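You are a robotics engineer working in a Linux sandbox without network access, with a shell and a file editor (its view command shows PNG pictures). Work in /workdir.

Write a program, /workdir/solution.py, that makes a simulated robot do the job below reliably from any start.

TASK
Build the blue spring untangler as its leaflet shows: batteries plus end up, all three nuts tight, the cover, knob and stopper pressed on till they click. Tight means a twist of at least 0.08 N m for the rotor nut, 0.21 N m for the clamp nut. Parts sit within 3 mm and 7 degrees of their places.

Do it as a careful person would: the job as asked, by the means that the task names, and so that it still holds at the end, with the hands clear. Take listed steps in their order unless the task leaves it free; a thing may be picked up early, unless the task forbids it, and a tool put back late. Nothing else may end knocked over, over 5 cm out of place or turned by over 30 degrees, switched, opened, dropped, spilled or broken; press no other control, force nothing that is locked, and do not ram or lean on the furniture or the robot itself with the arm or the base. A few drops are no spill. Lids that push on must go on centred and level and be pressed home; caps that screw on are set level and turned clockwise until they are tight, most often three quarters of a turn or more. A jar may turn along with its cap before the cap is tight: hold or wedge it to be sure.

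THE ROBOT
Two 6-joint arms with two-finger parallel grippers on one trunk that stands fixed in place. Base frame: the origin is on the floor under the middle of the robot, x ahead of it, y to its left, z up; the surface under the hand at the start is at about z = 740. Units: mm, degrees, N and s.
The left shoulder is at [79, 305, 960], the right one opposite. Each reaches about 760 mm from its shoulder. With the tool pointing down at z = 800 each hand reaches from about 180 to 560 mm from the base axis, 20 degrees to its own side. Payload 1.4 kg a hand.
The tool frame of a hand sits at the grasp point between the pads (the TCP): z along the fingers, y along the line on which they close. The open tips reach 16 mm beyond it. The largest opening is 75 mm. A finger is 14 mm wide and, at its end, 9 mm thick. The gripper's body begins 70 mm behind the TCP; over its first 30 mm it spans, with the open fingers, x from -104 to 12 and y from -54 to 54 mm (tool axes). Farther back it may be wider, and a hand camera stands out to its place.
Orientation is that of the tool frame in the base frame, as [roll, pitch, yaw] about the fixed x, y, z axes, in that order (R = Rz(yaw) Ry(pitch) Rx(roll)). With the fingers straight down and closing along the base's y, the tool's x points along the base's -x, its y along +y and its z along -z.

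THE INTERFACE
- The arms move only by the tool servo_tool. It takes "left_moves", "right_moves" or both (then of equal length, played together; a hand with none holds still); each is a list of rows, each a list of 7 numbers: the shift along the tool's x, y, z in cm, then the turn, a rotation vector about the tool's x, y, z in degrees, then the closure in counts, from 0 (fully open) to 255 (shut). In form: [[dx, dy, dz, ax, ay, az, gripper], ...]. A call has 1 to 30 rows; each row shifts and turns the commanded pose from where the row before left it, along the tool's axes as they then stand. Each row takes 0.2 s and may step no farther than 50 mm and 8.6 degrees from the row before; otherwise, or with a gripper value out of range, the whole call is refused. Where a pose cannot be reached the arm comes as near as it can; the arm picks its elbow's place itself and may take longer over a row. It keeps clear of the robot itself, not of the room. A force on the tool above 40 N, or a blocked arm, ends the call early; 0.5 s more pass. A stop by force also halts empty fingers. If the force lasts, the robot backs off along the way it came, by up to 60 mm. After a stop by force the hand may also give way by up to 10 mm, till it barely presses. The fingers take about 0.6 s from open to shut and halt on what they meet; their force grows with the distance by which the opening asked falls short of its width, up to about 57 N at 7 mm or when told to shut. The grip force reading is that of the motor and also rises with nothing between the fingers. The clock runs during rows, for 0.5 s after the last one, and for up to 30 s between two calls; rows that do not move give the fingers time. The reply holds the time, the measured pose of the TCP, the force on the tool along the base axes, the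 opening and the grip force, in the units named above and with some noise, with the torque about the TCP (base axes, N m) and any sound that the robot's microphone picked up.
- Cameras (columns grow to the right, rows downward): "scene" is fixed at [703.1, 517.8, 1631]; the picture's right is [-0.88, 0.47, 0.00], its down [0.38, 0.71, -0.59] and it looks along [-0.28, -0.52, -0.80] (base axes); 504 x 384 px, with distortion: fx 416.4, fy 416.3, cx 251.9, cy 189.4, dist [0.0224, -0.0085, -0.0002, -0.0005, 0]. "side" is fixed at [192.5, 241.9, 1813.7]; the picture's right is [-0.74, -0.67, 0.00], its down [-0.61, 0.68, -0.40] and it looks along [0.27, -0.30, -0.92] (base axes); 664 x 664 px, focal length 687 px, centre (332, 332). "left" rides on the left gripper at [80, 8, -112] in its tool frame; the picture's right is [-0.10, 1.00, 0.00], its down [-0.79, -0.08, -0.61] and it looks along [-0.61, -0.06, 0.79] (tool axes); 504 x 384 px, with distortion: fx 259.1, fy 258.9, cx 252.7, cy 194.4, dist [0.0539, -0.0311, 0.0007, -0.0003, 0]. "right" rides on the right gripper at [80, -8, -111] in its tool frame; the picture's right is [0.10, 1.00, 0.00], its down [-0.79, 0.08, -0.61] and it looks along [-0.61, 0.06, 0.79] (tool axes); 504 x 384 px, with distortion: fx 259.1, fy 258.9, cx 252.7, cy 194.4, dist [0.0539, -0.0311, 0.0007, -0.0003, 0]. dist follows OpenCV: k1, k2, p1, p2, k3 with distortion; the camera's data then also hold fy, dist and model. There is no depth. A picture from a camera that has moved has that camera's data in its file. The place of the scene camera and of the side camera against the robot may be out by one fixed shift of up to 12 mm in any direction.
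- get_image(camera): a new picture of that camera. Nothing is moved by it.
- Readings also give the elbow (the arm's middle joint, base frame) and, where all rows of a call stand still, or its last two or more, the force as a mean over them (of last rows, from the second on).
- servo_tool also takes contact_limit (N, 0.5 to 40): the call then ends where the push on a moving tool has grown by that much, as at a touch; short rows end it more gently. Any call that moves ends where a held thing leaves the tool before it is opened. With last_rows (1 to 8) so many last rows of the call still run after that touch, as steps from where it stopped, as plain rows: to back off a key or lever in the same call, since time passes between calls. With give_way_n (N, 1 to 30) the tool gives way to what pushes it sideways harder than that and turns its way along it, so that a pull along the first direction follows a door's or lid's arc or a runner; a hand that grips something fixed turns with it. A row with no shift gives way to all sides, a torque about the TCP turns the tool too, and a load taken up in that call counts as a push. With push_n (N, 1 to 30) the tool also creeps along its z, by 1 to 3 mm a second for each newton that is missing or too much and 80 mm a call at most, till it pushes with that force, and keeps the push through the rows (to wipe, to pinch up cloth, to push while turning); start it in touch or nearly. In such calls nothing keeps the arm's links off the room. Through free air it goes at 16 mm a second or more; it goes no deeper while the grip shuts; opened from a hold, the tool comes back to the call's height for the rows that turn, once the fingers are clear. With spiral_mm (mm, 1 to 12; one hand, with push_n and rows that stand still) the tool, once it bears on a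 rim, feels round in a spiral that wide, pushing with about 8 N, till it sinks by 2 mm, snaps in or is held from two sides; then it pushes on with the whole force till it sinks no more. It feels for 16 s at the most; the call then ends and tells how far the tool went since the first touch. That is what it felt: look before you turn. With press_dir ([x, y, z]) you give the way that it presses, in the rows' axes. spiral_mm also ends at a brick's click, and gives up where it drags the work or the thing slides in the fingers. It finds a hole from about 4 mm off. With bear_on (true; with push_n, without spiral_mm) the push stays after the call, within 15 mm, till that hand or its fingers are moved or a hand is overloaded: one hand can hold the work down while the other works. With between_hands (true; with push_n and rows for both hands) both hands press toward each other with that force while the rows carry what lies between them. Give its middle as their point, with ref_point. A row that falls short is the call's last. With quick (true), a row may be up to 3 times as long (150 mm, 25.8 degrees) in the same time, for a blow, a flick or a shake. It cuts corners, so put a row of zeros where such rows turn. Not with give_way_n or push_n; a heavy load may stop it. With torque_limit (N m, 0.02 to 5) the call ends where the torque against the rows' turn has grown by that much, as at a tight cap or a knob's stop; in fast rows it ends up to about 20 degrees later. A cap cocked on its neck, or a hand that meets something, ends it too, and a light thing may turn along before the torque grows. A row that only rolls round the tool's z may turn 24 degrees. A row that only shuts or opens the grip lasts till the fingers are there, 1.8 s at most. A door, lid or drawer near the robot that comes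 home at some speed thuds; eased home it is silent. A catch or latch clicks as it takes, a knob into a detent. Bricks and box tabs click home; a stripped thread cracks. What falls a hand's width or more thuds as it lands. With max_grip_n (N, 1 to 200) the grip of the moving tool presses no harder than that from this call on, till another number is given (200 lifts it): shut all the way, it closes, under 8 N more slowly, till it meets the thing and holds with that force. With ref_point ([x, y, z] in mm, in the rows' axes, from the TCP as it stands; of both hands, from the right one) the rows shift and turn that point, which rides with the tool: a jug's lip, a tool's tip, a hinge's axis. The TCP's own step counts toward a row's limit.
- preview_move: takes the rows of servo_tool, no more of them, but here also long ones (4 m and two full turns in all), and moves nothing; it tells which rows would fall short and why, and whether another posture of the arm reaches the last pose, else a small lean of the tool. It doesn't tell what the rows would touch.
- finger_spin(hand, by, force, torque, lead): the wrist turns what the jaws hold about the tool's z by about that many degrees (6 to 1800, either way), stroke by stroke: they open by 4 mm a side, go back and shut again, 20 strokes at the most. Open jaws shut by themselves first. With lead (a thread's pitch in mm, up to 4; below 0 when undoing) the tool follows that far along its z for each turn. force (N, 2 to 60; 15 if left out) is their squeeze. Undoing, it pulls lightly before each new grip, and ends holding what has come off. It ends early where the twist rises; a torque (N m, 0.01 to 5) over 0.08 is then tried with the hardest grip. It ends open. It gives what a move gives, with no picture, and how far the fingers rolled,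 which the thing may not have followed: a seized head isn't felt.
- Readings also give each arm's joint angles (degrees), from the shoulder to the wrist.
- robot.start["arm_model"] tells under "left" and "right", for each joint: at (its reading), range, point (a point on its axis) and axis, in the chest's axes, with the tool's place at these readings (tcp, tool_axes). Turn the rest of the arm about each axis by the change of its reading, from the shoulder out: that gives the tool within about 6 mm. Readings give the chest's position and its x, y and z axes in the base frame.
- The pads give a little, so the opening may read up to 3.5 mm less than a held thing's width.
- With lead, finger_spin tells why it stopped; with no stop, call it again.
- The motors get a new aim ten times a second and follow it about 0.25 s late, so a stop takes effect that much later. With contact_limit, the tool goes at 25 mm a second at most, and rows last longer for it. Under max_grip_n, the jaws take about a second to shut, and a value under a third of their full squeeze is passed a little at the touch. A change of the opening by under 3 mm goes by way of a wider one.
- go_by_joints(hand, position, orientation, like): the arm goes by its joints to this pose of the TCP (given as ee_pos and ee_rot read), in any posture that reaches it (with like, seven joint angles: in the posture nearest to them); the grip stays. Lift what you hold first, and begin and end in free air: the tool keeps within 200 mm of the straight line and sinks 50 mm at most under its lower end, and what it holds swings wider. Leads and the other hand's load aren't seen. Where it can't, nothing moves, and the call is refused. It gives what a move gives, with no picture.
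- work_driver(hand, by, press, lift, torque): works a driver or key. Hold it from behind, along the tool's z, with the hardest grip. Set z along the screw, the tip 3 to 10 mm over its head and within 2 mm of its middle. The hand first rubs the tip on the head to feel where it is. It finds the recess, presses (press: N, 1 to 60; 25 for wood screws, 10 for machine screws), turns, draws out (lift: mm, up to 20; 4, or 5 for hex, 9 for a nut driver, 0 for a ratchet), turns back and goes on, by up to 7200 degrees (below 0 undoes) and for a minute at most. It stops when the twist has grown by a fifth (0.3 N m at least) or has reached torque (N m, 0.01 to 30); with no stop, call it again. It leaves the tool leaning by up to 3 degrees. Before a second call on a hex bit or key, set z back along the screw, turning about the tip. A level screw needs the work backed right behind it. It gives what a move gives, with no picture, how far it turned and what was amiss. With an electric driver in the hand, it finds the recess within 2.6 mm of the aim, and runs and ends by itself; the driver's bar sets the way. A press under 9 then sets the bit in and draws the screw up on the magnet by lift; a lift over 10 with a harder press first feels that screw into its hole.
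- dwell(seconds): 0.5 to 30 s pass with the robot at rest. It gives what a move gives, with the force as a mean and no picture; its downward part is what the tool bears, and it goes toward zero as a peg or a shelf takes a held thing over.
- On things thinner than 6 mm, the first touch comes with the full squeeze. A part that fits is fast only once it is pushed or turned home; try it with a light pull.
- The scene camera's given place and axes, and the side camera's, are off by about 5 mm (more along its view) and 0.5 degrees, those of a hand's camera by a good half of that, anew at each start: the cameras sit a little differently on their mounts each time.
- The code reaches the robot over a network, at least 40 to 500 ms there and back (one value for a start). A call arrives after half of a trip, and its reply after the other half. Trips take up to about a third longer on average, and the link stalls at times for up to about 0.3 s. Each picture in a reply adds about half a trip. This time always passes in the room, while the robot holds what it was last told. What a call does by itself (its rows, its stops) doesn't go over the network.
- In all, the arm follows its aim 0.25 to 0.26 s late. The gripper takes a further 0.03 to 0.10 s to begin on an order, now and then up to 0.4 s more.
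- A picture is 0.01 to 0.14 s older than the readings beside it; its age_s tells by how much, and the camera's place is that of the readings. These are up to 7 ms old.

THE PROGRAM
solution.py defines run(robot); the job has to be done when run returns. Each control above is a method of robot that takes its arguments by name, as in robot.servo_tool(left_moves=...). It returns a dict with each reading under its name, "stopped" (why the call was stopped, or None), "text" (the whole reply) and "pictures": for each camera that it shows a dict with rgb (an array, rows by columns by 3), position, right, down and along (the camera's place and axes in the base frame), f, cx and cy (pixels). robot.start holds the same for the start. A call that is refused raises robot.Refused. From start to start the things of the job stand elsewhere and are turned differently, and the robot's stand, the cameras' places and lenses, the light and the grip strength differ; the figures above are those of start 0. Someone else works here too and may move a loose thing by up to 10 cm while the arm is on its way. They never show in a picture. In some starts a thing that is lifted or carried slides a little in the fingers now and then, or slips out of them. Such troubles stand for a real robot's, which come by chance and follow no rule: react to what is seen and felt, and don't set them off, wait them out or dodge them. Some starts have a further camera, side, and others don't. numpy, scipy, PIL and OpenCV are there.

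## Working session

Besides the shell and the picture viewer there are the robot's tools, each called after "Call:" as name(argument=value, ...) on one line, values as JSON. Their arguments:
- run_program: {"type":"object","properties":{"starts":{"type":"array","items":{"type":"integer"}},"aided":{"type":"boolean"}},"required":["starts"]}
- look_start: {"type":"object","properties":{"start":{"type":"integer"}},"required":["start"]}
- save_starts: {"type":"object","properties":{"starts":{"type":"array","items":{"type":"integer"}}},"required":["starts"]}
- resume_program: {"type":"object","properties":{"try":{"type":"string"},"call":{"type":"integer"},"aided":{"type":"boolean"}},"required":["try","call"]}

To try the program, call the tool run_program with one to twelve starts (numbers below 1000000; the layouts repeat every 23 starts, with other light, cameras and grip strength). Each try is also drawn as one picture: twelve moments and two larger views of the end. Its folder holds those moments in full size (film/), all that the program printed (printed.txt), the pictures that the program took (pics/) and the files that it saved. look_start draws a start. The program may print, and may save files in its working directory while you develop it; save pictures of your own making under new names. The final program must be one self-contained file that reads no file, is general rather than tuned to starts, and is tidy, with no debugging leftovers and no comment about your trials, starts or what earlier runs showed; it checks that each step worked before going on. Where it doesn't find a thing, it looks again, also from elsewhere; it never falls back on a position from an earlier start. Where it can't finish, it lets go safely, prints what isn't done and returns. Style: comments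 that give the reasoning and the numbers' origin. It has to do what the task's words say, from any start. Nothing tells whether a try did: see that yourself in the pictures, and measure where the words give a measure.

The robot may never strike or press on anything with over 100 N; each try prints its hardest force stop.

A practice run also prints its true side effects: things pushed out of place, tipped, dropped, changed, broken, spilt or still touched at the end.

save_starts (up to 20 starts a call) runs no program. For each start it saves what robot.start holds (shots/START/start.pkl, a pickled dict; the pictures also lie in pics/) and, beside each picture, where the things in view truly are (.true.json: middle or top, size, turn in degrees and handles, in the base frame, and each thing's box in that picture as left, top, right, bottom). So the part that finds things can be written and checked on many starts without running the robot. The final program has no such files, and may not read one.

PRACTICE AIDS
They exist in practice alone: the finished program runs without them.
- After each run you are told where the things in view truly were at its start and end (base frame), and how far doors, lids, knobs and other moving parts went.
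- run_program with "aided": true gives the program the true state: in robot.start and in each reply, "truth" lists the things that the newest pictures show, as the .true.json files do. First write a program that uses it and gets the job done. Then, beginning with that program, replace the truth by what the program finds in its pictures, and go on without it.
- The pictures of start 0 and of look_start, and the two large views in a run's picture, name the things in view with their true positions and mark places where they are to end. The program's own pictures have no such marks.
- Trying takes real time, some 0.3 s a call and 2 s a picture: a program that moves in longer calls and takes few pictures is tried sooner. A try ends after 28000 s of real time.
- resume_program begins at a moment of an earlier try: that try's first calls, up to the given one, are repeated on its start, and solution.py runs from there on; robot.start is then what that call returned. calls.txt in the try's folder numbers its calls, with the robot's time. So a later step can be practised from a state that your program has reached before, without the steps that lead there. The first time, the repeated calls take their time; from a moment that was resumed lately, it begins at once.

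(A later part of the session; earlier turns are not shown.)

View /workdir/v/a.png

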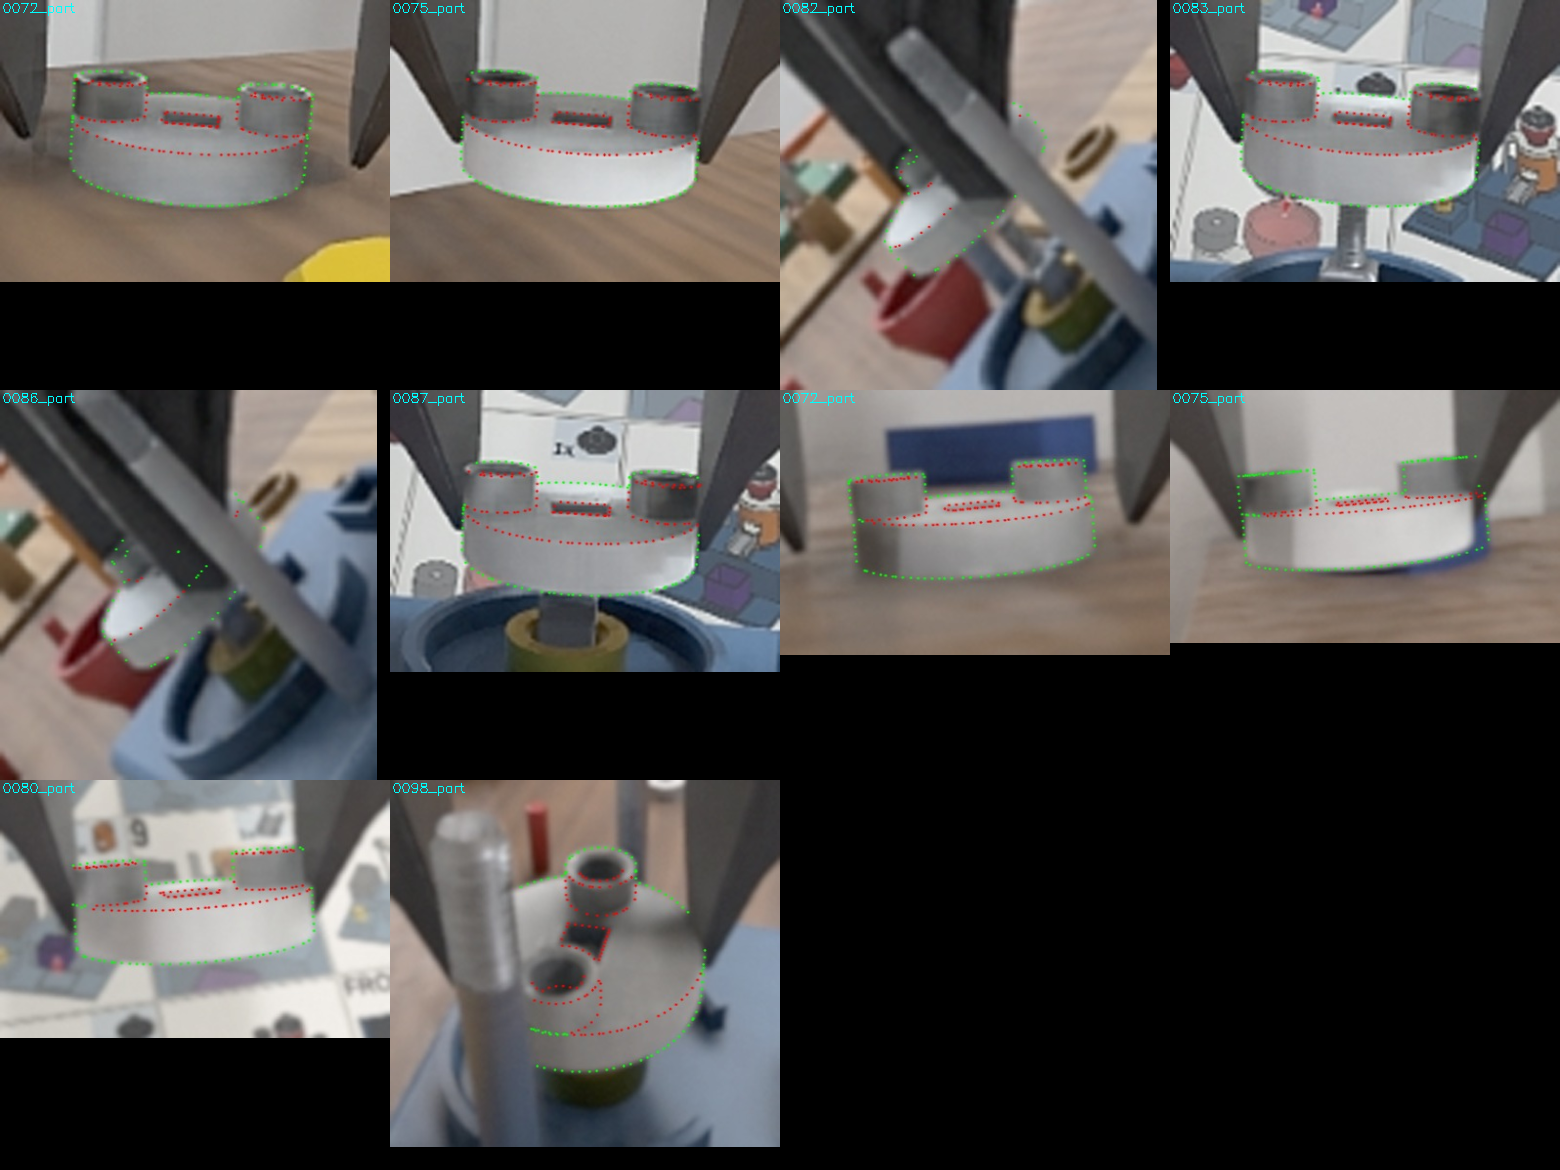

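```bash
cd /workdir && wc -l src/*.py dev/*.py
```

```text
   173 src/1_geometry.py
   266 src/2_shapes.py
   201 src/3_vision.py
   226 src/4_arms.py
   386 src/5_planner.py
   297 src/6_workshop.py
   300 src/7_finding.py
   252 src/8_job.py
     3 dev/cfg.py
    14 dev/dbg.py
    29 dev/ex1.py
    55 dev/ex2.py
    53 dev/ex3.py
    50 dev/ex4.py
    22 dev/ex5.py
   113 dev/hooks.py
    57 dev/kin.py
    21 dev/run1.py
    26 dev/run2.py
    45 dev/screw1.py
    20 dev/shape.py
   283 dev/vis.py
  2892 total
```

```bash
cd /workdir && cat src/8_job.py
```

```text
# ---------------------------------------------------------------- the job

class Job(Finder):
    """The handling of the parts. missed is where a part was last known before it went missing."""

    def __init__(self, robot):
        super().__init__(robot)
        self.held_width, self.missed, self.upset = 0, None, False

    def lose(self, why):
        self.parts.remove(self.focus)
        self.missed, self.focus, self.holder = self.focus.middle(), None, None
        return Setback(why)

    def take(self, part, carry):
        arm = carry.arm
        part.T = inv(self.belief.base()) @ carry.start
        self.attend(part, (2.5, 2.5, 0.6), np.array([0.5, 0.5, 2]))

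        def goal():
            return self.anchor().T @ carry.reach

        arm.opening, arm.sag = carry.opening, np.zeros(6)
        self.come_over(arm, goal())
        for height in (18, 0, 0):
            if not self.look(arm):
                self.failed.append(goal())
                raise self.lose(f'the {part.kind.name} is not where it was')
            if arm.miss(arm.joints(up(height) @ goal()), 0.9) > 1.9:
                arm.glide(up(height) @ goal(), 2.5 if height else 1.4, upright=0.4 if height else 0.9)
        arm.grip(0, 30)
        if not -4.5 < arm.width - carry.width < 2.5:
            self.failed.append(goal())
            arm.grip(carry.opening)
            raise Setback(f'the fingers did not close right on the {part.kind.name}')
        # the pads centre and square the part; along them it stays as it was
        off = untwist(inv(arm.tool().T) @ goal()) * [1, 0, 1, 0, 1, 0]
        self.holder, self.offset, self.held_width = arm, inv(carry.G), arm.width
        self.belief.reset('part', twist(off), spread((1.5, 0.4, 1.5), (1, 2, 1)))
        arm.glide(up(RISE) @ arm.tool().T, 5)
        self.look(arm)

    def bringing(self, T):
        """The tool pose that puts the held part at T in the base's frame."""
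        return self.world(T) @ inv(self.anchor().T) @ self.holder.tool().T

    def carry_over(self, T, height):
        height = self.come_over(self.holder, self.bringing(T), height)
        self.belief.blur('part', spread((1, 0.1, 1), (0.2, 1.5, 0.2)))
        return height

    def watch(self, T, heights):
        """Send the other arm to where it sees the held part at the first of these heights over T, and is clear at all."""
        arm, watcher = self.holder, self.other(self.holder)
        low = self.focus.kind.points[self.focus.kind.points[:, 2] < 20][::5]
        points = move(self.world(up(heights[0]) @ T), low)
        postures = [arm.joints(up(z) @ self.bringing(T)) for z in heights]
        ray = points.mean(0) - arm.camera(postures[0]).T[:3, 3]
        q = self.vantage(watcher, points, (25, 15, 38), (200, 240, 290, 350), [ray * [1, 1, 0]], postures)[1]
        if q is not None:
            watcher.opening = 75
            self.travel(watcher, q)

    def look_twice(self, last):
        """Pictures from both hands; whether either shows the part in focus."""
        seen, base_seen = self.look(self.other(last)), self.base_seen
        seen = self.look(last) or seen
        if not (base_seen or self.base_seen):
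            raise Setback('the base is not where it was')
        return seen

    def align(self, T, within):
        """Bring the held part to T by what both cameras show."""
        arm, kind = self.holder, self.focus.kind
        for attempt in range(4):
            if not self.look_twice(arm):
                raise Setback(f'the {kind.name} is not to be made out in the hand')
            error = untwist(inv(T) @ self.placed())
            tilt, rim = math.degrees(norm(error[3:5])), abs(error[5]) * kind.radius * (kind.fold in (1, 2))
            if max(norm(error[:2]), abs(error[2]) / 3, tilt, rim * 2) < within * (1 + attempt / 4):
                return
            arm.glide(self.bringing(T), within)

    def height(self, seat):
        return self.placed()[2, 3] - seat[2, 3]

    def bear(self, T, forces, radii=0.0):
        self.holder.bear(self.bringing(T), self.world(T)[:3, 3], forces, radii)

    def insert(self, step, seat):
        """Down into the seat; for a part that clicks or screws, only as far as it goes by itself."""
        arm = self.holder
        under = self.obstacles(self.focus)
        under = under[norm(under[:, :2] - self.world(seat)[:2, 3]) < step.kind.radius - 2]
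        clear = under[:, 2].max() - self.world(seat)[2, 3] + 8
        hover, catch = step.depth + 6, up(step.depth - 1) @ seat
        top = self.carry_over(seat, max(RISE, clear))
        self.watch(seat, (hover, 0, top))
        self.align(up(top) @ seat, 3)
        if clear > hover + 5:
            arm.glide(self.bringing(up(clear) @ seat), 1.5)
            self.align(up(clear) @ seat, 1.8)
        caught, arm.heard = step.depth - min(3, 0.55 * step.depth), ''
        for attempt in range(4):
            arm.glide(self.bringing(up(hover) @ seat), 1.5, 6)
            self.align(up(hover) @ seat, 1.5)
            self.bear(catch, np.r_[np.linspace(0, 2.2, 10), [2.2] * 4], 1.5 * np.sin(np.linspace(0, math.pi, 14)))
            if self.height(seat) > caught:
                self.bear(catch, np.interp(range(54), [0, 30, 48], [0.8, 1.2, 2.5]), np.interp(range(54), [0, 30, 50], [1, 5, 0]))
            self.belief.blur('base', spread((0.5, 0.5, 0), (0, 0, 0.2)))
            if self.height(seat) < caught or step.torque and attempt:
                if step.torque:
                    return self.bear(up(self.height(seat)) @ seat, [2, 3, 4, 4, 4, 4])
                self.bear(seat, [0.5, 1, 1.5, 2, 2, 2])
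                if self.height(seat) > 1.5 and not step.click:
                    self.bear(seat, [4] * 18, 3 * np.sin(np.linspace(0, math.pi, 18)))
                if self.height(seat) < 1.5 or step.click:
                    return
        raise Setback(f'the {step.kind.name} does not go in')

    def press(self, seat):
        """Harder and harder, until the click."""
        arm = self.holder
        for force in (4, 7, 10, 14, 18, 22):
            if arm.heard:
                return
            self.bear(seat, [force - 2, force - 1, force, force, force])
        if not arm.heard:
            raise Setback(f'the {self.focus.kind.name} does not click')

    def let_go(self, opening):
        arm = self.holder
        arm.sag = np.zeros(6)
        arm.send([arm.q])
        self.placed()
        self.attend(self.focus, (1.2, 1.2, 2), np.array([2, 2, 3]))
        arm.grip(opening)
        self.withdraw(arm)

    def set_down(self, T, opening):
        arm = self.holder
        self.carry_over(T, RISE)
        self.look(arm)
        arm.glide(up(6) @ self.bringing(T), 2)
        self.bear(T, [0.5, 1, 1, 1])
        self.let_go(opening)
        self.focus = None

    def put_away(self):
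        """Set the held part down on a free spot, with the grip as it is."""
        arm, part = self.holder, self.focus
        self.withdraw(arm)
        self.look(arm)
        G, obstacles = inv(self.anchor().T) @ arm.tool().T, self.obstacles(part)
        rest = max(part.kind.rests, key=lambda rest: rest[2, :3] @ self.placed()[2, :3])
        poses = [self.world(spot) @ Rz(yaw) @ rest for spot in self.spots(part, obstacles) for yaw in range(0, 360, 15)]
        site = Site(arm, part.kind, poses, G[None], np.array([arm.width]), obstacles)
        k = np.argmin(site.cost)
        self.set_down(inv(self.belief.base()) @ poses[k], min(arm.width + 14, 75))

    def seated(self, step, seat, arm):
        """Whether pictures from both hands show the part in its place."""
        if not self.look_twice(arm):
            raise self.lose(f'the {step.kind.name} is not to be seen in its place')
        error = untwist(inv(seat) @ self.placed())
        turned = abs(wrap(math.degrees(error[5]), 360 / step.kind.fold)) if step.kind.fold in (1, 2) else 0
        return norm(error[:2]) < 4 and abs(error[2]) < 2.5 and lean(self.placed()) < 5.5 and turned < 6

    def shift_aside(self, part, carry):
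        if carry is None:
            raise Setback(f'no grip on the {part.kind.name}')
        end = inv(self.belief.base()) @ carry.end
        self.take(part, carry)
        self.set_down(end, carry.release)

    def advance(self, step):
        """One carry on the way to this step."""
        def near_seat(part):
            return norm((part.T - step.seat)[:3, 3] * [1, 1, 0.4]) < 10

        part = min((part for part in self.parts if part.kind is step.kind and not part.fitted),
                   key=lambda part: lean(part.T) // 30 - 9 * near_seat(part))
        part = part if near_seat(part) else self.inspect(part)
        other, carry, final = self.plan(part, step)
        if not final:
            return self.shift_aside(other, carry)
        seat, arm = inv(self.belief.base()) @ carry.end, carry.arm
        self.take(part, carry)
        self.insert(step, seat)
        if step.click:
            self.press(seat)
        self.let_go(carry.release)
        if step.torque:
            step.part = part
            arm = self.screw(step)
        if not self.seated(step, seat, arm):
            step.part = None
            raise Setback(f'the {part.kind.name} does not sit right')
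        part.T = shift(*part.T[:2, 3], seat[2, 3]) @ Rz(bearing(part.T[:, 0]))
        part.fitted, step.part, self.focus = True, part, None

    def clear_hands(self):
        for arm in sorted(self.arms, key=lambda arm: arm is self.holder):
            arm.take_aim()
            if arm is self.holder and arm.width < self.held_width - 3:
                print(self.lose(f'the {self.focus.kind.name} has slipped from the fingers'))
            if arm is self.holder:
                self.put_away()
            self.park(arm)
        self.focus = None

    def recover(self):
        """With the hands empty and clear, see where the base and any missing part have got to."""
        self.clear_hands()
        before, T = self.belief.base(), self.spot_base(self.robot.get_image(camera='scene')['pictures']['scene'])
        if T is not None and norm(untwist(inv(before) @ T) * [1, 1, 1, 0, 0, 300]) > 25:
            self.belief.reset('base', T, spread((15, 15, 0), (0, 0, 2)))
            self.rebase(before)
            self.visit(BASE.points(40), (55,), (400,), [])
        if self.missing():
            self.search([], self.missed)

    def persist(self, task, done, tries):
        """Repeat a task until it is done, clearing up after each setback."""
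        for _ in range(tries):
            try:
                if self.upset:
                    self.recover()
                    self.upset = False
                if done():
                    return True
                task()
            except Setback as setback:
                print(setback)
                self.upset = True
        return done()

    def make_room(self):
        part = self.inspect(self.hemmed_in())
        self.shift_aside(part, self.aside(part, self.obstacles(part)))

    def do(self, step):
        if not self.persist(lambda: self.advance(step), lambda: step.part and step.part.fitted, 9):
            raise Hopeless(f'the {step.kind.name} would not go in')

    def build(self):
        self.survey()
        self.persist(self.make_room, lambda: not self.hemmed_in(), 4)
        for step in self.steps:
            self.do(step)
```

```bash
cd /workdir && cat src/1_geometry.py src/2_shapes.py
```

```text
"""Build the spring untangler with two soft arms, guided by the two hand cameras.

The arms read their own pose some millimetres and degrees wrong, while the parts fit with about half a
millimetre to spare. So whatever matters is measured in pictures: shapes of the base, the parts and the
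fingers are laid on the edges that a camera sees, and one Kalman filter keeps what that tells about the
arms and the part in hand. One hand works; the other looks on from the side, which gives the depth that
the working hand's camera lacks. Units: mm, degrees, N. Poses are 4 x 4 matrices in the robot's base frame.
"""
import copy
import math

import cv2
import numpy as np
from scipy.spatial import cKDTree
from scipy.spatial.transform import Rotation

TABLE = 740.0


class Setback(Exception):
    """Something did not go as planned; the step is to be taken up anew from what can be seen."""


class Hopeless(Exception):
    """The job can't be finished."""


# ---------------------------------------------------------------- poses

def spin(axis, degrees):
    a, i, j = np.radians(degrees), (axis + 1) % 3, (axis + 2) % 3
    T = np.zeros(np.shape(a) + (4, 4))
    T[..., axis, axis] = T[..., 3, 3] = 1
    T[..., i, i] = T[..., j, j] = np.cos(a)
    T[..., j, i], T[..., i, j] = np.sin(a), -np.sin(a)
    return T


def Rx(degrees):
    return spin(0, degrees)


def Ry(degrees):
    return spin(1, degrees)


def Rz(degrees):
    return spin(2, degrees)


def shift(x, y, z):
    return pose(np.eye(3), (x, y, z))


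def up(z):
    return shift(0, 0, z)


def pose(R, p):
    T = np.eye(4)
    T[:3, :3], T[:3, 3] = R, p
    return T


def inv(T):
    return pose(T[:3, :3].T, -T[:3, :3].T @ T[:3, 3])


def move(T, P):
    return np.asarray(P) @ T[:3, :3].T + T[:3, 3]


def twist(x):
    """Pose from a shift (mm) and a rotation vector (rad)."""
    return pose(cv2.Rodrigues(np.array(x[3:], float))[0], x[:3])


def untwist(T):
    return np.concatenate([T[:3, 3], cv2.Rodrigues(T[:3, :3])[0][:, 0]])


def adjoint(T):
    """Takes a twist from the frame T to the frame that T is given in."""
    R = T[:3, :3]
    return np.block([[R, np.cross(T[:3, 3], R.T).T], [np.zeros((3, 3)), R]])


def spread(mm, degrees):
    """Covariance of a twist whose six errors are independent."""
    return np.diag(np.r_[np.ones(3) * mm, np.radians(np.ones(3) * degrees)] ** 2)


def norm(v):
    return np.linalg.norm(v, axis=-1)


def unit(v):
    return v / (norm(v)[..., None] + 1e-12)


def wrap(degrees, period=360):
    return (degrees + period / 2) % period - period / 2


def bearing(v):
    return math.degrees(math.atan2(v[1], v[0]))


def lean(T):
    """Angle between the pose's z and the vertical."""
    return math.degrees(math.acos(np.clip(T[2, 2], -1, 1)))


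# ---------------------------------------------------------------- the arm's links
# Lengths and ranges are those of robot.start["arm_model"]. The six joints that move are, in this order:
# shoulder yaw, shoulder pitch, elbow, wrist pitch, wrist side tilt, roll.

DOWN = Ry(180)
UPPER_ARM, FOREARM = 264.0, math.hypot(245, 60)
STRAIGHT = math.degrees(math.atan2(60, 245))
LOWEST = np.array([-148, -88, STRAIGHT, -88, -88, -118])
HIGHEST = np.array([148, 118, 175, 88, 88, 118])
AXES = (2, 1, 1, 1, 0, 2)
LINKS = (np.eye(4), shift(20, 0, 0), up(264) @ Ry(-90), shift(245, 0, 60) @ Ry(-90), up(-74), np.eye(4))
TOOL = shift(-44, 0, -166.3) @ DOWN


def shoulder(side):
    """side is 1 for the left arm and -1 for the right."""
    return np.array([60.0, 300.0 * side, 960.0])


def chain(side, q):
    """Frames of the six joints and of the tool."""
    frames = [shift(*shoulder(side))]
    for link, axis, angle in zip(LINKS, AXES, q):
        frames.append(frames[-1] @ link @ spin(axis, angle))
    return frames[1:] + [frames[-1] @ TOOL]


def forward(side, q):
    return chain(side, q)[-1]


def backward(side, T):
    """Joint angles (elbow up) for one tool pose or a stack of them; NaN where the arm is too short."""
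    F = T @ inv(TOOL)
    W = F[..., :3, 3] - shoulder(side)
    yaw = np.degrees(np.arctan2(W[..., 1], W[..., 0]))
    M = Rz(-yaw) @ F
    pitch = np.arctan2(M[..., 0, 2], M[..., 2, 2])
    r, z = norm(W[..., :2]) - 20 + 74 * np.sin(pitch), W[..., 2] + 74 * np.cos(pitch)
    c = (r * r + z * z - UPPER_ARM ** 2 - FOREARM ** 2) / (2 * UPPER_ARM * FOREARM)
    bend = np.arccos(np.where(np.abs(c) <= 1, c, np.nan))
    upper = np.degrees(np.arctan2(r, z) - np.arctan2(FOREARM * np.sin(bend), UPPER_ARM + FOREARM * c))
    elbow = np.degrees(bend) + STRAIGHT
    return np.stack([yaw, upper, elbow, 180 + np.degrees(pitch) - upper - elbow,
                     -np.degrees(np.arcsin(np.clip(M[..., 1, 2], -1, 1))),
                     np.degrees(np.arctan2(M[..., 1, 0], M[..., 1, 1]))], -1)


def jacobian(side, q, point):
    """Shift of a point that rides with the tool (mm) and turn of the tool (rad) per radian of each joint."""
    frames = chain(side, q)
    axes = np.array([F[:3, axis] for F, axis in zip(frames, AXES)])
    return np.vstack([np.cross(axes, point - np.array(frames)[:6, :3, 3]).T, axes.T])


def strain(q):
    """Cost of a posture: infinite beyond the joints' ends, and rising near them and as the elbow straightens."""
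    room = np.minimum(q - LOWEST, HIGHEST - q)
    cost = ((np.maximum([12, 12, 45, 12, 25, 25] - room, 0) / [6, 6, 15, 6, 12, 12]) ** 2).sum(-1)
    return np.where((room > [3, 3, 9, 3, 3, 3]).all(-1), cost + (q[..., 4] / 60) ** 2, np.inf)


# ---------------------------------------------------------------- meshes

class Mesh:
    """Triangles (for what hides what), edges (for what shows in a picture) and points (for what is in the way).

    A piece is (corners, triangles) or (corners, triangles, tone); tone is its brightness against the
    other pieces: 0 where that can't be told, as on bright steel, and -1 where only the outline is known.
    """

    def __init__(self, *pieces):
        first = np.cumsum([0] + [len(p[0]) for p in pieces])
        self.V = np.vstack([p[0] for p in pieces])
        F = np.vstack([p[1] + n for p, n in zip(pieces, first)])
        tone = np.concatenate([np.full(len(p[1]), p[2] if len(p) > 2 else 1.0) for p in pieces])
        N = np.cross(self.V[F[:, 1]] - self.V[F[:, 0]], self.V[F[:, 2]] - self.V[F[:, 0]])
        real = norm(N) > 1e-6
        self.F, self.N, self.tone, self.stuff = F[real], unit(N[real]), tone[real], np.zeros(real.sum(), int)
        sides = {}
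        for k, (a, b, c) in enumerate(self.F.tolist()):
            for pair in ((a, b), (b, c), (c, a)):
                sides.setdefault(tuple(sorted(pair)), []).append(k)
        E = np.array([pair + tuple(faces) for pair, faces in sides.items() if len(faces) == 2])
        bend = (self.N[E[:, 2]] * self.N[E[:, 3]]).sum(1)
        self.E, self.crease = E[bend < 0.99995], bend[bend < 0.99995] < 0.6

    def at(self, T):
        other = copy.copy(self)
        other.V, other.N = move(T, self.V), self.N @ T[:3, :3].T
        return other

    def __add__(self, other):
        both, v, f = copy.copy(self), len(self.V), len(self.F)
        for name, offset in dict(V=0, F=v, N=0, tone=0, stuff=self.stuff.max() + 1, E=[v, v, f, f]).items():
            setattr(both, name, np.concatenate([getattr(self, name), getattr(other, name) + offset]))
        both.crease = np.concatenate([self.crease, other.crease])
        return both

    def points(self, step):
        """Points on the surface about step apart; corners and edges come first, so thinning keeps them."""
        A, B = self.V[self.E[:, 0]], self.V[self.E[:, 1]]
        tri, rng = self.V[self.F], np.random.default_rng(0)
        area = norm(np.cross(tri[:, 1] - tri[:, 0], tri[:, 2] - tri[:, 0])) / 2
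        e = rng.choice(len(A), int(3 * norm(B - A).sum() / step), p=norm(B - A) / norm(B - A).sum())
        f = rng.choice(len(tri), int(4 * area.sum() / step ** 2), p=area / area.sum())
        P = np.vstack([self.V, A[e] + (B - A)[e] * rng.random((len(e), 1)),
                       np.einsum('ni,nij->nj', rng.dirichlet([1, 1, 1], len(f)), tri[f])])
        return P[np.unique(np.floor(P / step) @ [1, 1e3, 1e6], return_index=True)[1]]


def loft(rings, closed=True, tube=False):
    """Skin over rings that run anticlockwise, from the bottom up the outside."""
    m, n, F = len(rings), len(rings[0]), []
    for i in range(m if tube else m - 1):
        for j in range(n if closed else n - 1):
            a, b, c, d = i * n + j, i * n + (j + 1) % n, (i + 1) % m * n + (j + 1) % n, (i + 1) % m * n + j
            F += [(a, b, c), (a, c, d)]
    if not tube:
        for j in range(1, n - 1):
            F += [(0, j + 1, j), ((m - 1) * n, (m - 1) * n + j, (m - 1) * n + j + 1)]
    elif not closed:
        for i in range(1, m - 1):
            F += [(0, i * n, (i + 1) * n), (n - 1, (i + 2) * n - 1, (i + 1) * n - 1)]
    return np.vstack(rings).astype(float), np.array(F)


def lathe(profile, at=(0, 0), tube=False, n=32, arc=None):
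    """A profile of (radius, height) turned about an upright axis."""
    a = np.radians(np.linspace(*arc, n) if arc else np.arange(n) * 360 / n)
    rings = [np.c_[at[0] + r * np.cos(a), at[1] + r * np.sin(a), np.full(n, z)] for r, z in profile]
    return loft(rings, not arc, tube)


def block(x0, x1, y0, y1, profile, corner=0.0, tube=False):
    """A rectangle swept along a profile of (inset, height), with round corners if asked."""
    rings = []
    for inset, z in profile:
        r = max(corner - inset, 0.05) if corner else 0.0
        rings.append([(x - sx * (inset + r) + r * math.cos(a), y - sy * (inset + r) + r * math.sin(a), z)
                      for k, (x, y, sx, sy) in enumerate(((x1, y1, 1, 1), (x0, y1, -1, 1),
                                                          (x0, y0, -1, -1), (x1, y0, 1, -1)))
                      for a in (np.radians(90 * k + np.linspace(0, 90, 4)) if corner else [0.0])])
    return loft(rings, True, tube)


def box(x0, x1, y0, y1, z0, z1):
    return block(x0, x1, y0, y1, [(0, z0), (0, z1)])


def soft_box(x0, x1, y0, y1, z0, z1, radius):
    """A box whose upright and upper edges are rounded."""
    top = [(radius * (1 - math.cos(a)), z1 - radius * (1 - math.sin(a))) for a in np.radians([0, 30, 60, 90])]
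    return block(x0, x1, y0, y1, [(0, z0)] + top, radius)


def frame(x, y, a, b, z0, z1, wall):
    """A wall round a rectangle of half sides a and b, with a 1 mm lead-in."""
    return block(x - a, x + a, y - b, y + b, [(0, z0), (0, z1), (wall - 1, z1), (wall, z1 - 1), (wall, z0)], tube=True)


def rod(radius, z0, z1, at=(0, 0), n=16):
    return lathe([(radius, z0), (radius, z1 - 0.8), (radius - 0.8, z1)], at, n=n)


def ring(outer, inner, z0, z1, at=(0, 0), n=32, arc=None):
    return lathe([(outer, z0), (outer, z1), (inner + 0.6, z1), (inner, z1 - 0.6), (inner, z0)], at, True, n, arc)


def hexagon(radius, z0, z1):
    """With blunt corners; flats face along y."""
    a = np.radians([60 * k + d for k in range(6) for d in (-14.5, 0, 14.5)])
    r = radius * np.tile([0.975, 1, 0.975], 6)
    return loft([np.c_[r * np.cos(a), r * np.sin(a), np.full(18, z)] for z in (z0, z1)])


def toned(tone, piece):
    return piece + (tone,)


def placed(T, piece):
    return move(T, piece[0]), piece[1]


# ---------------------------------------------------------------- the kit
# All sizes were measured by fitting these shapes to pictures of the kit. The base's frame lies on the
# table under the rotor's shaft, with x toward the leaflet; a part's frame lies in the middle of its
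# underside and is turned like the base's once the part is in.

CELLS, KNOB, CUP, CHUTE, POST, SOCKET = (4.4, 102.3), (-81.5, 94.2), -90.2, -49.0, 45.0, 16.0
DECK, HOUSING = 10.0, 55.9

BASE = Mesh(soft_box(-118, 44.7, -65.8, 132.4, 0, DECK, 1.5),
            soft_box(-59.4, 37.4, -58, 58, DECK, HOUSING, 4.1),
            soft_box(-104.2, -58, 70.2, 119.8, DECK, 28.5, 4.9),
            toned(0, rod(2.6, 28.5, 37.9, KNOB, 12)),
            block(-32.4, 41.2, 81.5, 123.3, [(0, DECK), (0, 35.6), (4.5, 35.6), (4.5, DECK)], tube=True),
            toned(0.35, frame(*CELLS, 32.3, 16.4, DECK, 42.7, 2.6)),
            toned(0.35, box(2.9, 5.9, 89.8, 115, DECK, 42.2)),
            frame(CUP, 0, 24.7, 26.7, DECK, 14.8, 3.4),
            frame(CHUTE, 0, 8.5, 11.6, HOUSING, 63.2, 3.5),
            toned(0, rod(3.8, HOUSING, 141.9, (0, POST))),
            toned(0, rod(3.8, HOUSING, 141.9, (0, -POST))),
            toned(0, block(-3.8, 3.8, -5.4, 5.4, [(0, HOUSING), (0, 73.7), (1, 74.7)])),
            toned(0, rod(2.8, 74.7, 86.8, n=12)),
            ring(31.9, 27.3, HOUSING, 63.5, n=28, arc=(-150, 150)))

# What else stands on the bench, in the base's frame: the bench top, the stretch of it where the parts
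# lie, the parts' wooden tray, and (drawn large) the twine, the spools and the next kit.
BENCH, AREA, TRAY = (-262, 300, -430, 420), (-275, 240, -415, 435), (-193, -59, -250, -106)
TRAY_TOP = 9.0
FURNITURE = Mesh(box(*TRAY, 0, TRAY_TOP + 1), lathe([(58, 0), (58, 60)], (258, 338), n=16),
                 box(230, 320, -520, -205, 0, 90), box(-140, 110, -600, -440, 0, 130))
LEAFLET, LEAFLET_PLACE = Mesh(placed(Ry(22), box(0, 4, -205, 205, 0, 330))), shift(118, 35, 0)


class Kind:
    """A sort of part: its shape, its colour, and how it may be held and may lie.

    fold: how many turns about z leave it the same (0: all). zone: the heights between which pads find a hold.
    floor: the fingers stay above this. widths: how wide it is for each heading of the hand (degrees from the
    part's x) that finds a hold; one number if all do. rests: how it can lie besides standing.
    flat: how far from its middle a flat side still gives a hold. bare: above this height it is bare metal.
    """

    def __init__(self, name, colour, fold, zone, floor, widths, rests, *pieces, flat=0, bare=99):
        self.name, self.colour, self.fold, self.zone, self.floor, self.flat = name, colour, fold, zone, floor, flat
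        self.widths = widths if isinstance(widths, dict) else dict.fromkeys(range(0, 360, 10), widths)
        self.mesh = Mesh(*pieces)
        self.points, self.bare = self.mesh.points(3), bare
        self.height, self.radius = self.mesh.V[:, 2].max(), norm(self.mesh.V[:, :2]).max()
        self.middle = np.array([0, 0, self.height / 2])
        self.rests = [self.resting(R) for R in (np.eye(4),) + rests]

    def painted(self, T):
        """Which faces show the kind's colour; the upright faces of steel mirror the table."""
        return self.mesh.N @ T[2, :3] > 0.5 if self.colour == 'steel' else self.mesh.V[self.mesh.F, 2].min(1) < self.bare

    def resting(self, R):
        """The part turned by R, with its middle over the origin and its lowest point level with that."""
        x, y, _ = move(R, self.middle)
        return shift(-x, -y, -move(R, self.mesh.V)[:, 2].min()) @ R


def oblong(across_y, across_x):
    return {0: across_y, 90: across_x, 180: across_y, 270: across_x}


SIDE, OVER = Ry(90), Ry(180)
SLOPE = shift(-0.7, 0, 13.2) @ Ry(-6.2)
CELL = Kind('battery', 'green', 0, (33, 47), 35, 25.2, (SIDE, OVER),
            toned(0.5, lathe([(11.8, 0), (12.6, 0.8), (12.6, 37.2)])),
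            rod(12.62, 37.2, 48.3, n=32), lathe([(3.2, 48.3), (3.2, 50)], n=12), bare=37)
DIAL = Kind('speed knob', 'yellow', 0, (3, 15.5), 3, 25.6, (SIDE,),
            lathe([(12.7, 0), (12.7, 15.8), (11.2, 17.3)]))
COVER = Kind('battery cover', 'dark', 2, (6, 26), 8, {0: 39.8, 180: 39.8}, (Rx(90),),
             box(-36.5, 36.5, -19.9, 19.9, 0, 27.3), flat=28)
SPACER = Kind('spacer', 'yellow', 0, (1, 9.5), 2, 23.6, (),
              ring(11.7, 7.2, 0, 9.9))
ROTOR = Kind('rotor', 'light', 2, (1, 8.5), 2, 45.5, (),
             lathe([(22.75, 0), (22.75, 8.9)], n=48), toned(0.4, box(-4.1, 4.1, -5.4, 5.4, 8.9, 8.95)),
             ring(7.1, 4.4, 8.9, 15.8, (0, SOCKET), 20), ring(7.1, 4.4, 8.9, 15.8, (0, -SOCKET), 20))
ROTOR_NUT = Kind('rotor nut', 'steel', 0, (8, 17.5), 8.5, 17.8, (SIDE, OVER),
                 toned(0.7, lathe([(6.3, 0), (6.3, 7.6)], n=20)), ring(8.9, 2.6, 7.6, 18, n=24))
PEG = Kind('peg', 'red', 0, (13, 30), 12, 8.4, (SIDE,),
           lathe([(3.1, 0), (4.15, 1.1), (4.15, 31), (3.1, 32.1)], n=20))
BIN = Kind('cup', 'purple', 2, (16, 35), 14, oblong(46, 42), (SIDE, Rx(90), OVER),
           block(-21, 21, -23, 23, [(0, 0), (0, 36.5), (2.9, 36.5), (2.9, 2)], 5.3, True), box(-18, 18, -20, 20, 0, 2), flat=10)
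DRUM = Kind('drum', 'yellow', 1, (38, 58), 38, 54, (),
            lathe([(27, 0), (27, 59.6), (23.5, 59.6), (23.5, 0)], tube=True, n=48), box(-32, -23.5, -12.5, 12.5, 0, 6.3),
            toned(0, lathe([(27.05, 18.4), (27.05, 35.5), (23.45, 35.5), (23.45, 18.4)], tube=True, n=9, arc=(151, 209))))
SLIDE = Kind('chute', 'steel', 1, (14, 25), 13, oblong(26.3, 44), (Rx(69), Rx(-69), OVER),
             placed(SLOPE, box(-21.5, 21.5, -13.2, -9.8, 0, 12)), placed(SLOPE, box(-21.5, 21.5, 9.8, 13.2, 0, 12)),
             placed(SLOPE, box(-21.5, 21.5, -9.8, 9.8, 0, 1.7)), box(-4.8, 4.8, -8.1, 8.1, 0, 14))
PLATE = Kind('plate', 'light', 2, (1, 8.5), 2, 56, (),
             ring(28, 10, 0, 8.9, n=48), ring(11.2, 4, 0, 8.9, (0, POST), 24), ring(11.2, 4, 0, 8.9, (0, -POST), 24),
             box(-9.2, 9.2, 24, 39, 0, 8.9), box(-9.2, 9.2, -39, -24, 0, 8.9))
CLAMP_NUT = Kind('clamp nut', 'dark', 6, (5, 16.3), 4, dict.fromkeys(range(0, 360, 60), 26), (Rx(90), OVER),
                 lathe([(9, 0), (9, 4.6)], n=24), hexagon(13.85, 4.6, 16.7),
                 toned(0.3, lathe([(3.85, 16.7), (3.85, 16.75)], n=16)))
HOPPER = Kind('hopper', 'red', 0, (32.5, 41.5), 26, 46.7, (Ry(68), OVER),
              lathe([(8.6, 0), (9.5, 1), (9.5, 7.8), (13.4, 7.8), (13.4, 12), (12.4, 12), (23.35, 32), (23.35, 42),
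                     (20.2, 42), (20.2, 32), (6.6, 12), (6.6, 0)], tube=True, n=40))
STOPPER = Kind('stopper', 'dark', 0, (14, 25), 11, 14.8, (),
               lathe([(19.6, 0), (19.6, 6)]), lathe([(23.5, 6), (23.5, 9)], n=48), lathe([(6.4, 9), (7.6, 25.3)], n=24))


# ---------------------------------------------------------------- the hand
# A finger's cross sections as the hand's camera shows them: (z, front x, back x, thickness), in the tool's frame.

FINGER = ((-56, 9.7, -77, 22.8), (-35, 6.6, -44.3, 16.9), (-12, 6.9, -26.3, 7), (7, 6.2, -13.3, 4), (16.1, 5.9, -6.8, 2.5))
FINGERS = [Mesh(toned(-1, loft([np.array([(a, s * 0.4, z), (a, s * (0.4 + t), z), (b, s * (0.4 + t / 2), z), (b, s * 0.4, z)])[::s]
                                for z, a, b, t in FINGER]))) for s in (1, -1)]
PALM = Mesh(box(-104, 12, -56, 56, -100, -56), lathe([(32, -200), (32, -100)], (-44, 0), n=10),
            box(12, 92, -20, 20, -125, -98))
# the forearm and the wrist, drawn large, in the frames of the elbow and the wrist's pitch
LIMBS = {2: Mesh(box(0, 290, -42, 42, 15, 100)), 3: Mesh(box(-50, 50, -55, 55, -110, 40))}
# the robot's own slab under the shoulders, as the fixed cameras show it
SLAB = Mesh(box(100, 184, -435, 435, 838, 884))
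# besides the tips, these can be lowest: the fingers' wings, the body and the camera
HAND_CORNERS = np.array([(x, s * y, z) for s in (1, -1) for x, y, z in (
    (-104, 45, -58), (-104, 54, -70), (12, 58, -66), (92, 20, -100), (92, 20, -124))])


def fingers(width):
    return FINGERS[0].at(shift(0, width / 2, 0)) + FINGERS[1].at(shift(0, -width / 2, 0))


def hand_gap(P, width):
    """Distance from the hand to the nearest of the points P (tool frame); the fingers count as 9 mm thick."""
    P = P[(np.abs(P - [-6, 0, -92]) < [130, 95, 140]).all(1)]
    if not len(P):
        return 30.0
    x, y, z = P[:, 0], np.abs(P[:, 1]), P[:, 2]
    thick = np.clip(2 - 0.42 * z, 0, 23) * np.clip(1 - 0.5 * (x - 7) / (0.75 * np.minimum(z, 0) - 26), 0.5, 1)
    across = np.maximum(width / 2 - y, y - width / 2 - np.maximum(thick, 9))

    def outside(*gaps):
        gaps = np.array(gaps)
        return (norm(np.maximum(gaps, 0).T) + np.minimum(gaps.max(0), 0)).min()

    return min(outside(across, np.maximum(z - 16, -70 - z), np.maximum(x - 7, 0.6 * z - 0.8 * x - 15.2)),
               outside(across, np.maximum(0.96 * z - 0.29 * x + 25.7, -70 - z), np.maximum(x - 7, -104 - x)),
               outside(np.abs(x + 46) - 58, y - 56, np.abs(z + 86) - 20),
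               outside(np.hypot(x + 44, y) - 32, np.abs(z + 150) - 50),
               outside(np.abs(x - 52) - 40, y - 20, np.abs(z + 112) - 12))
```

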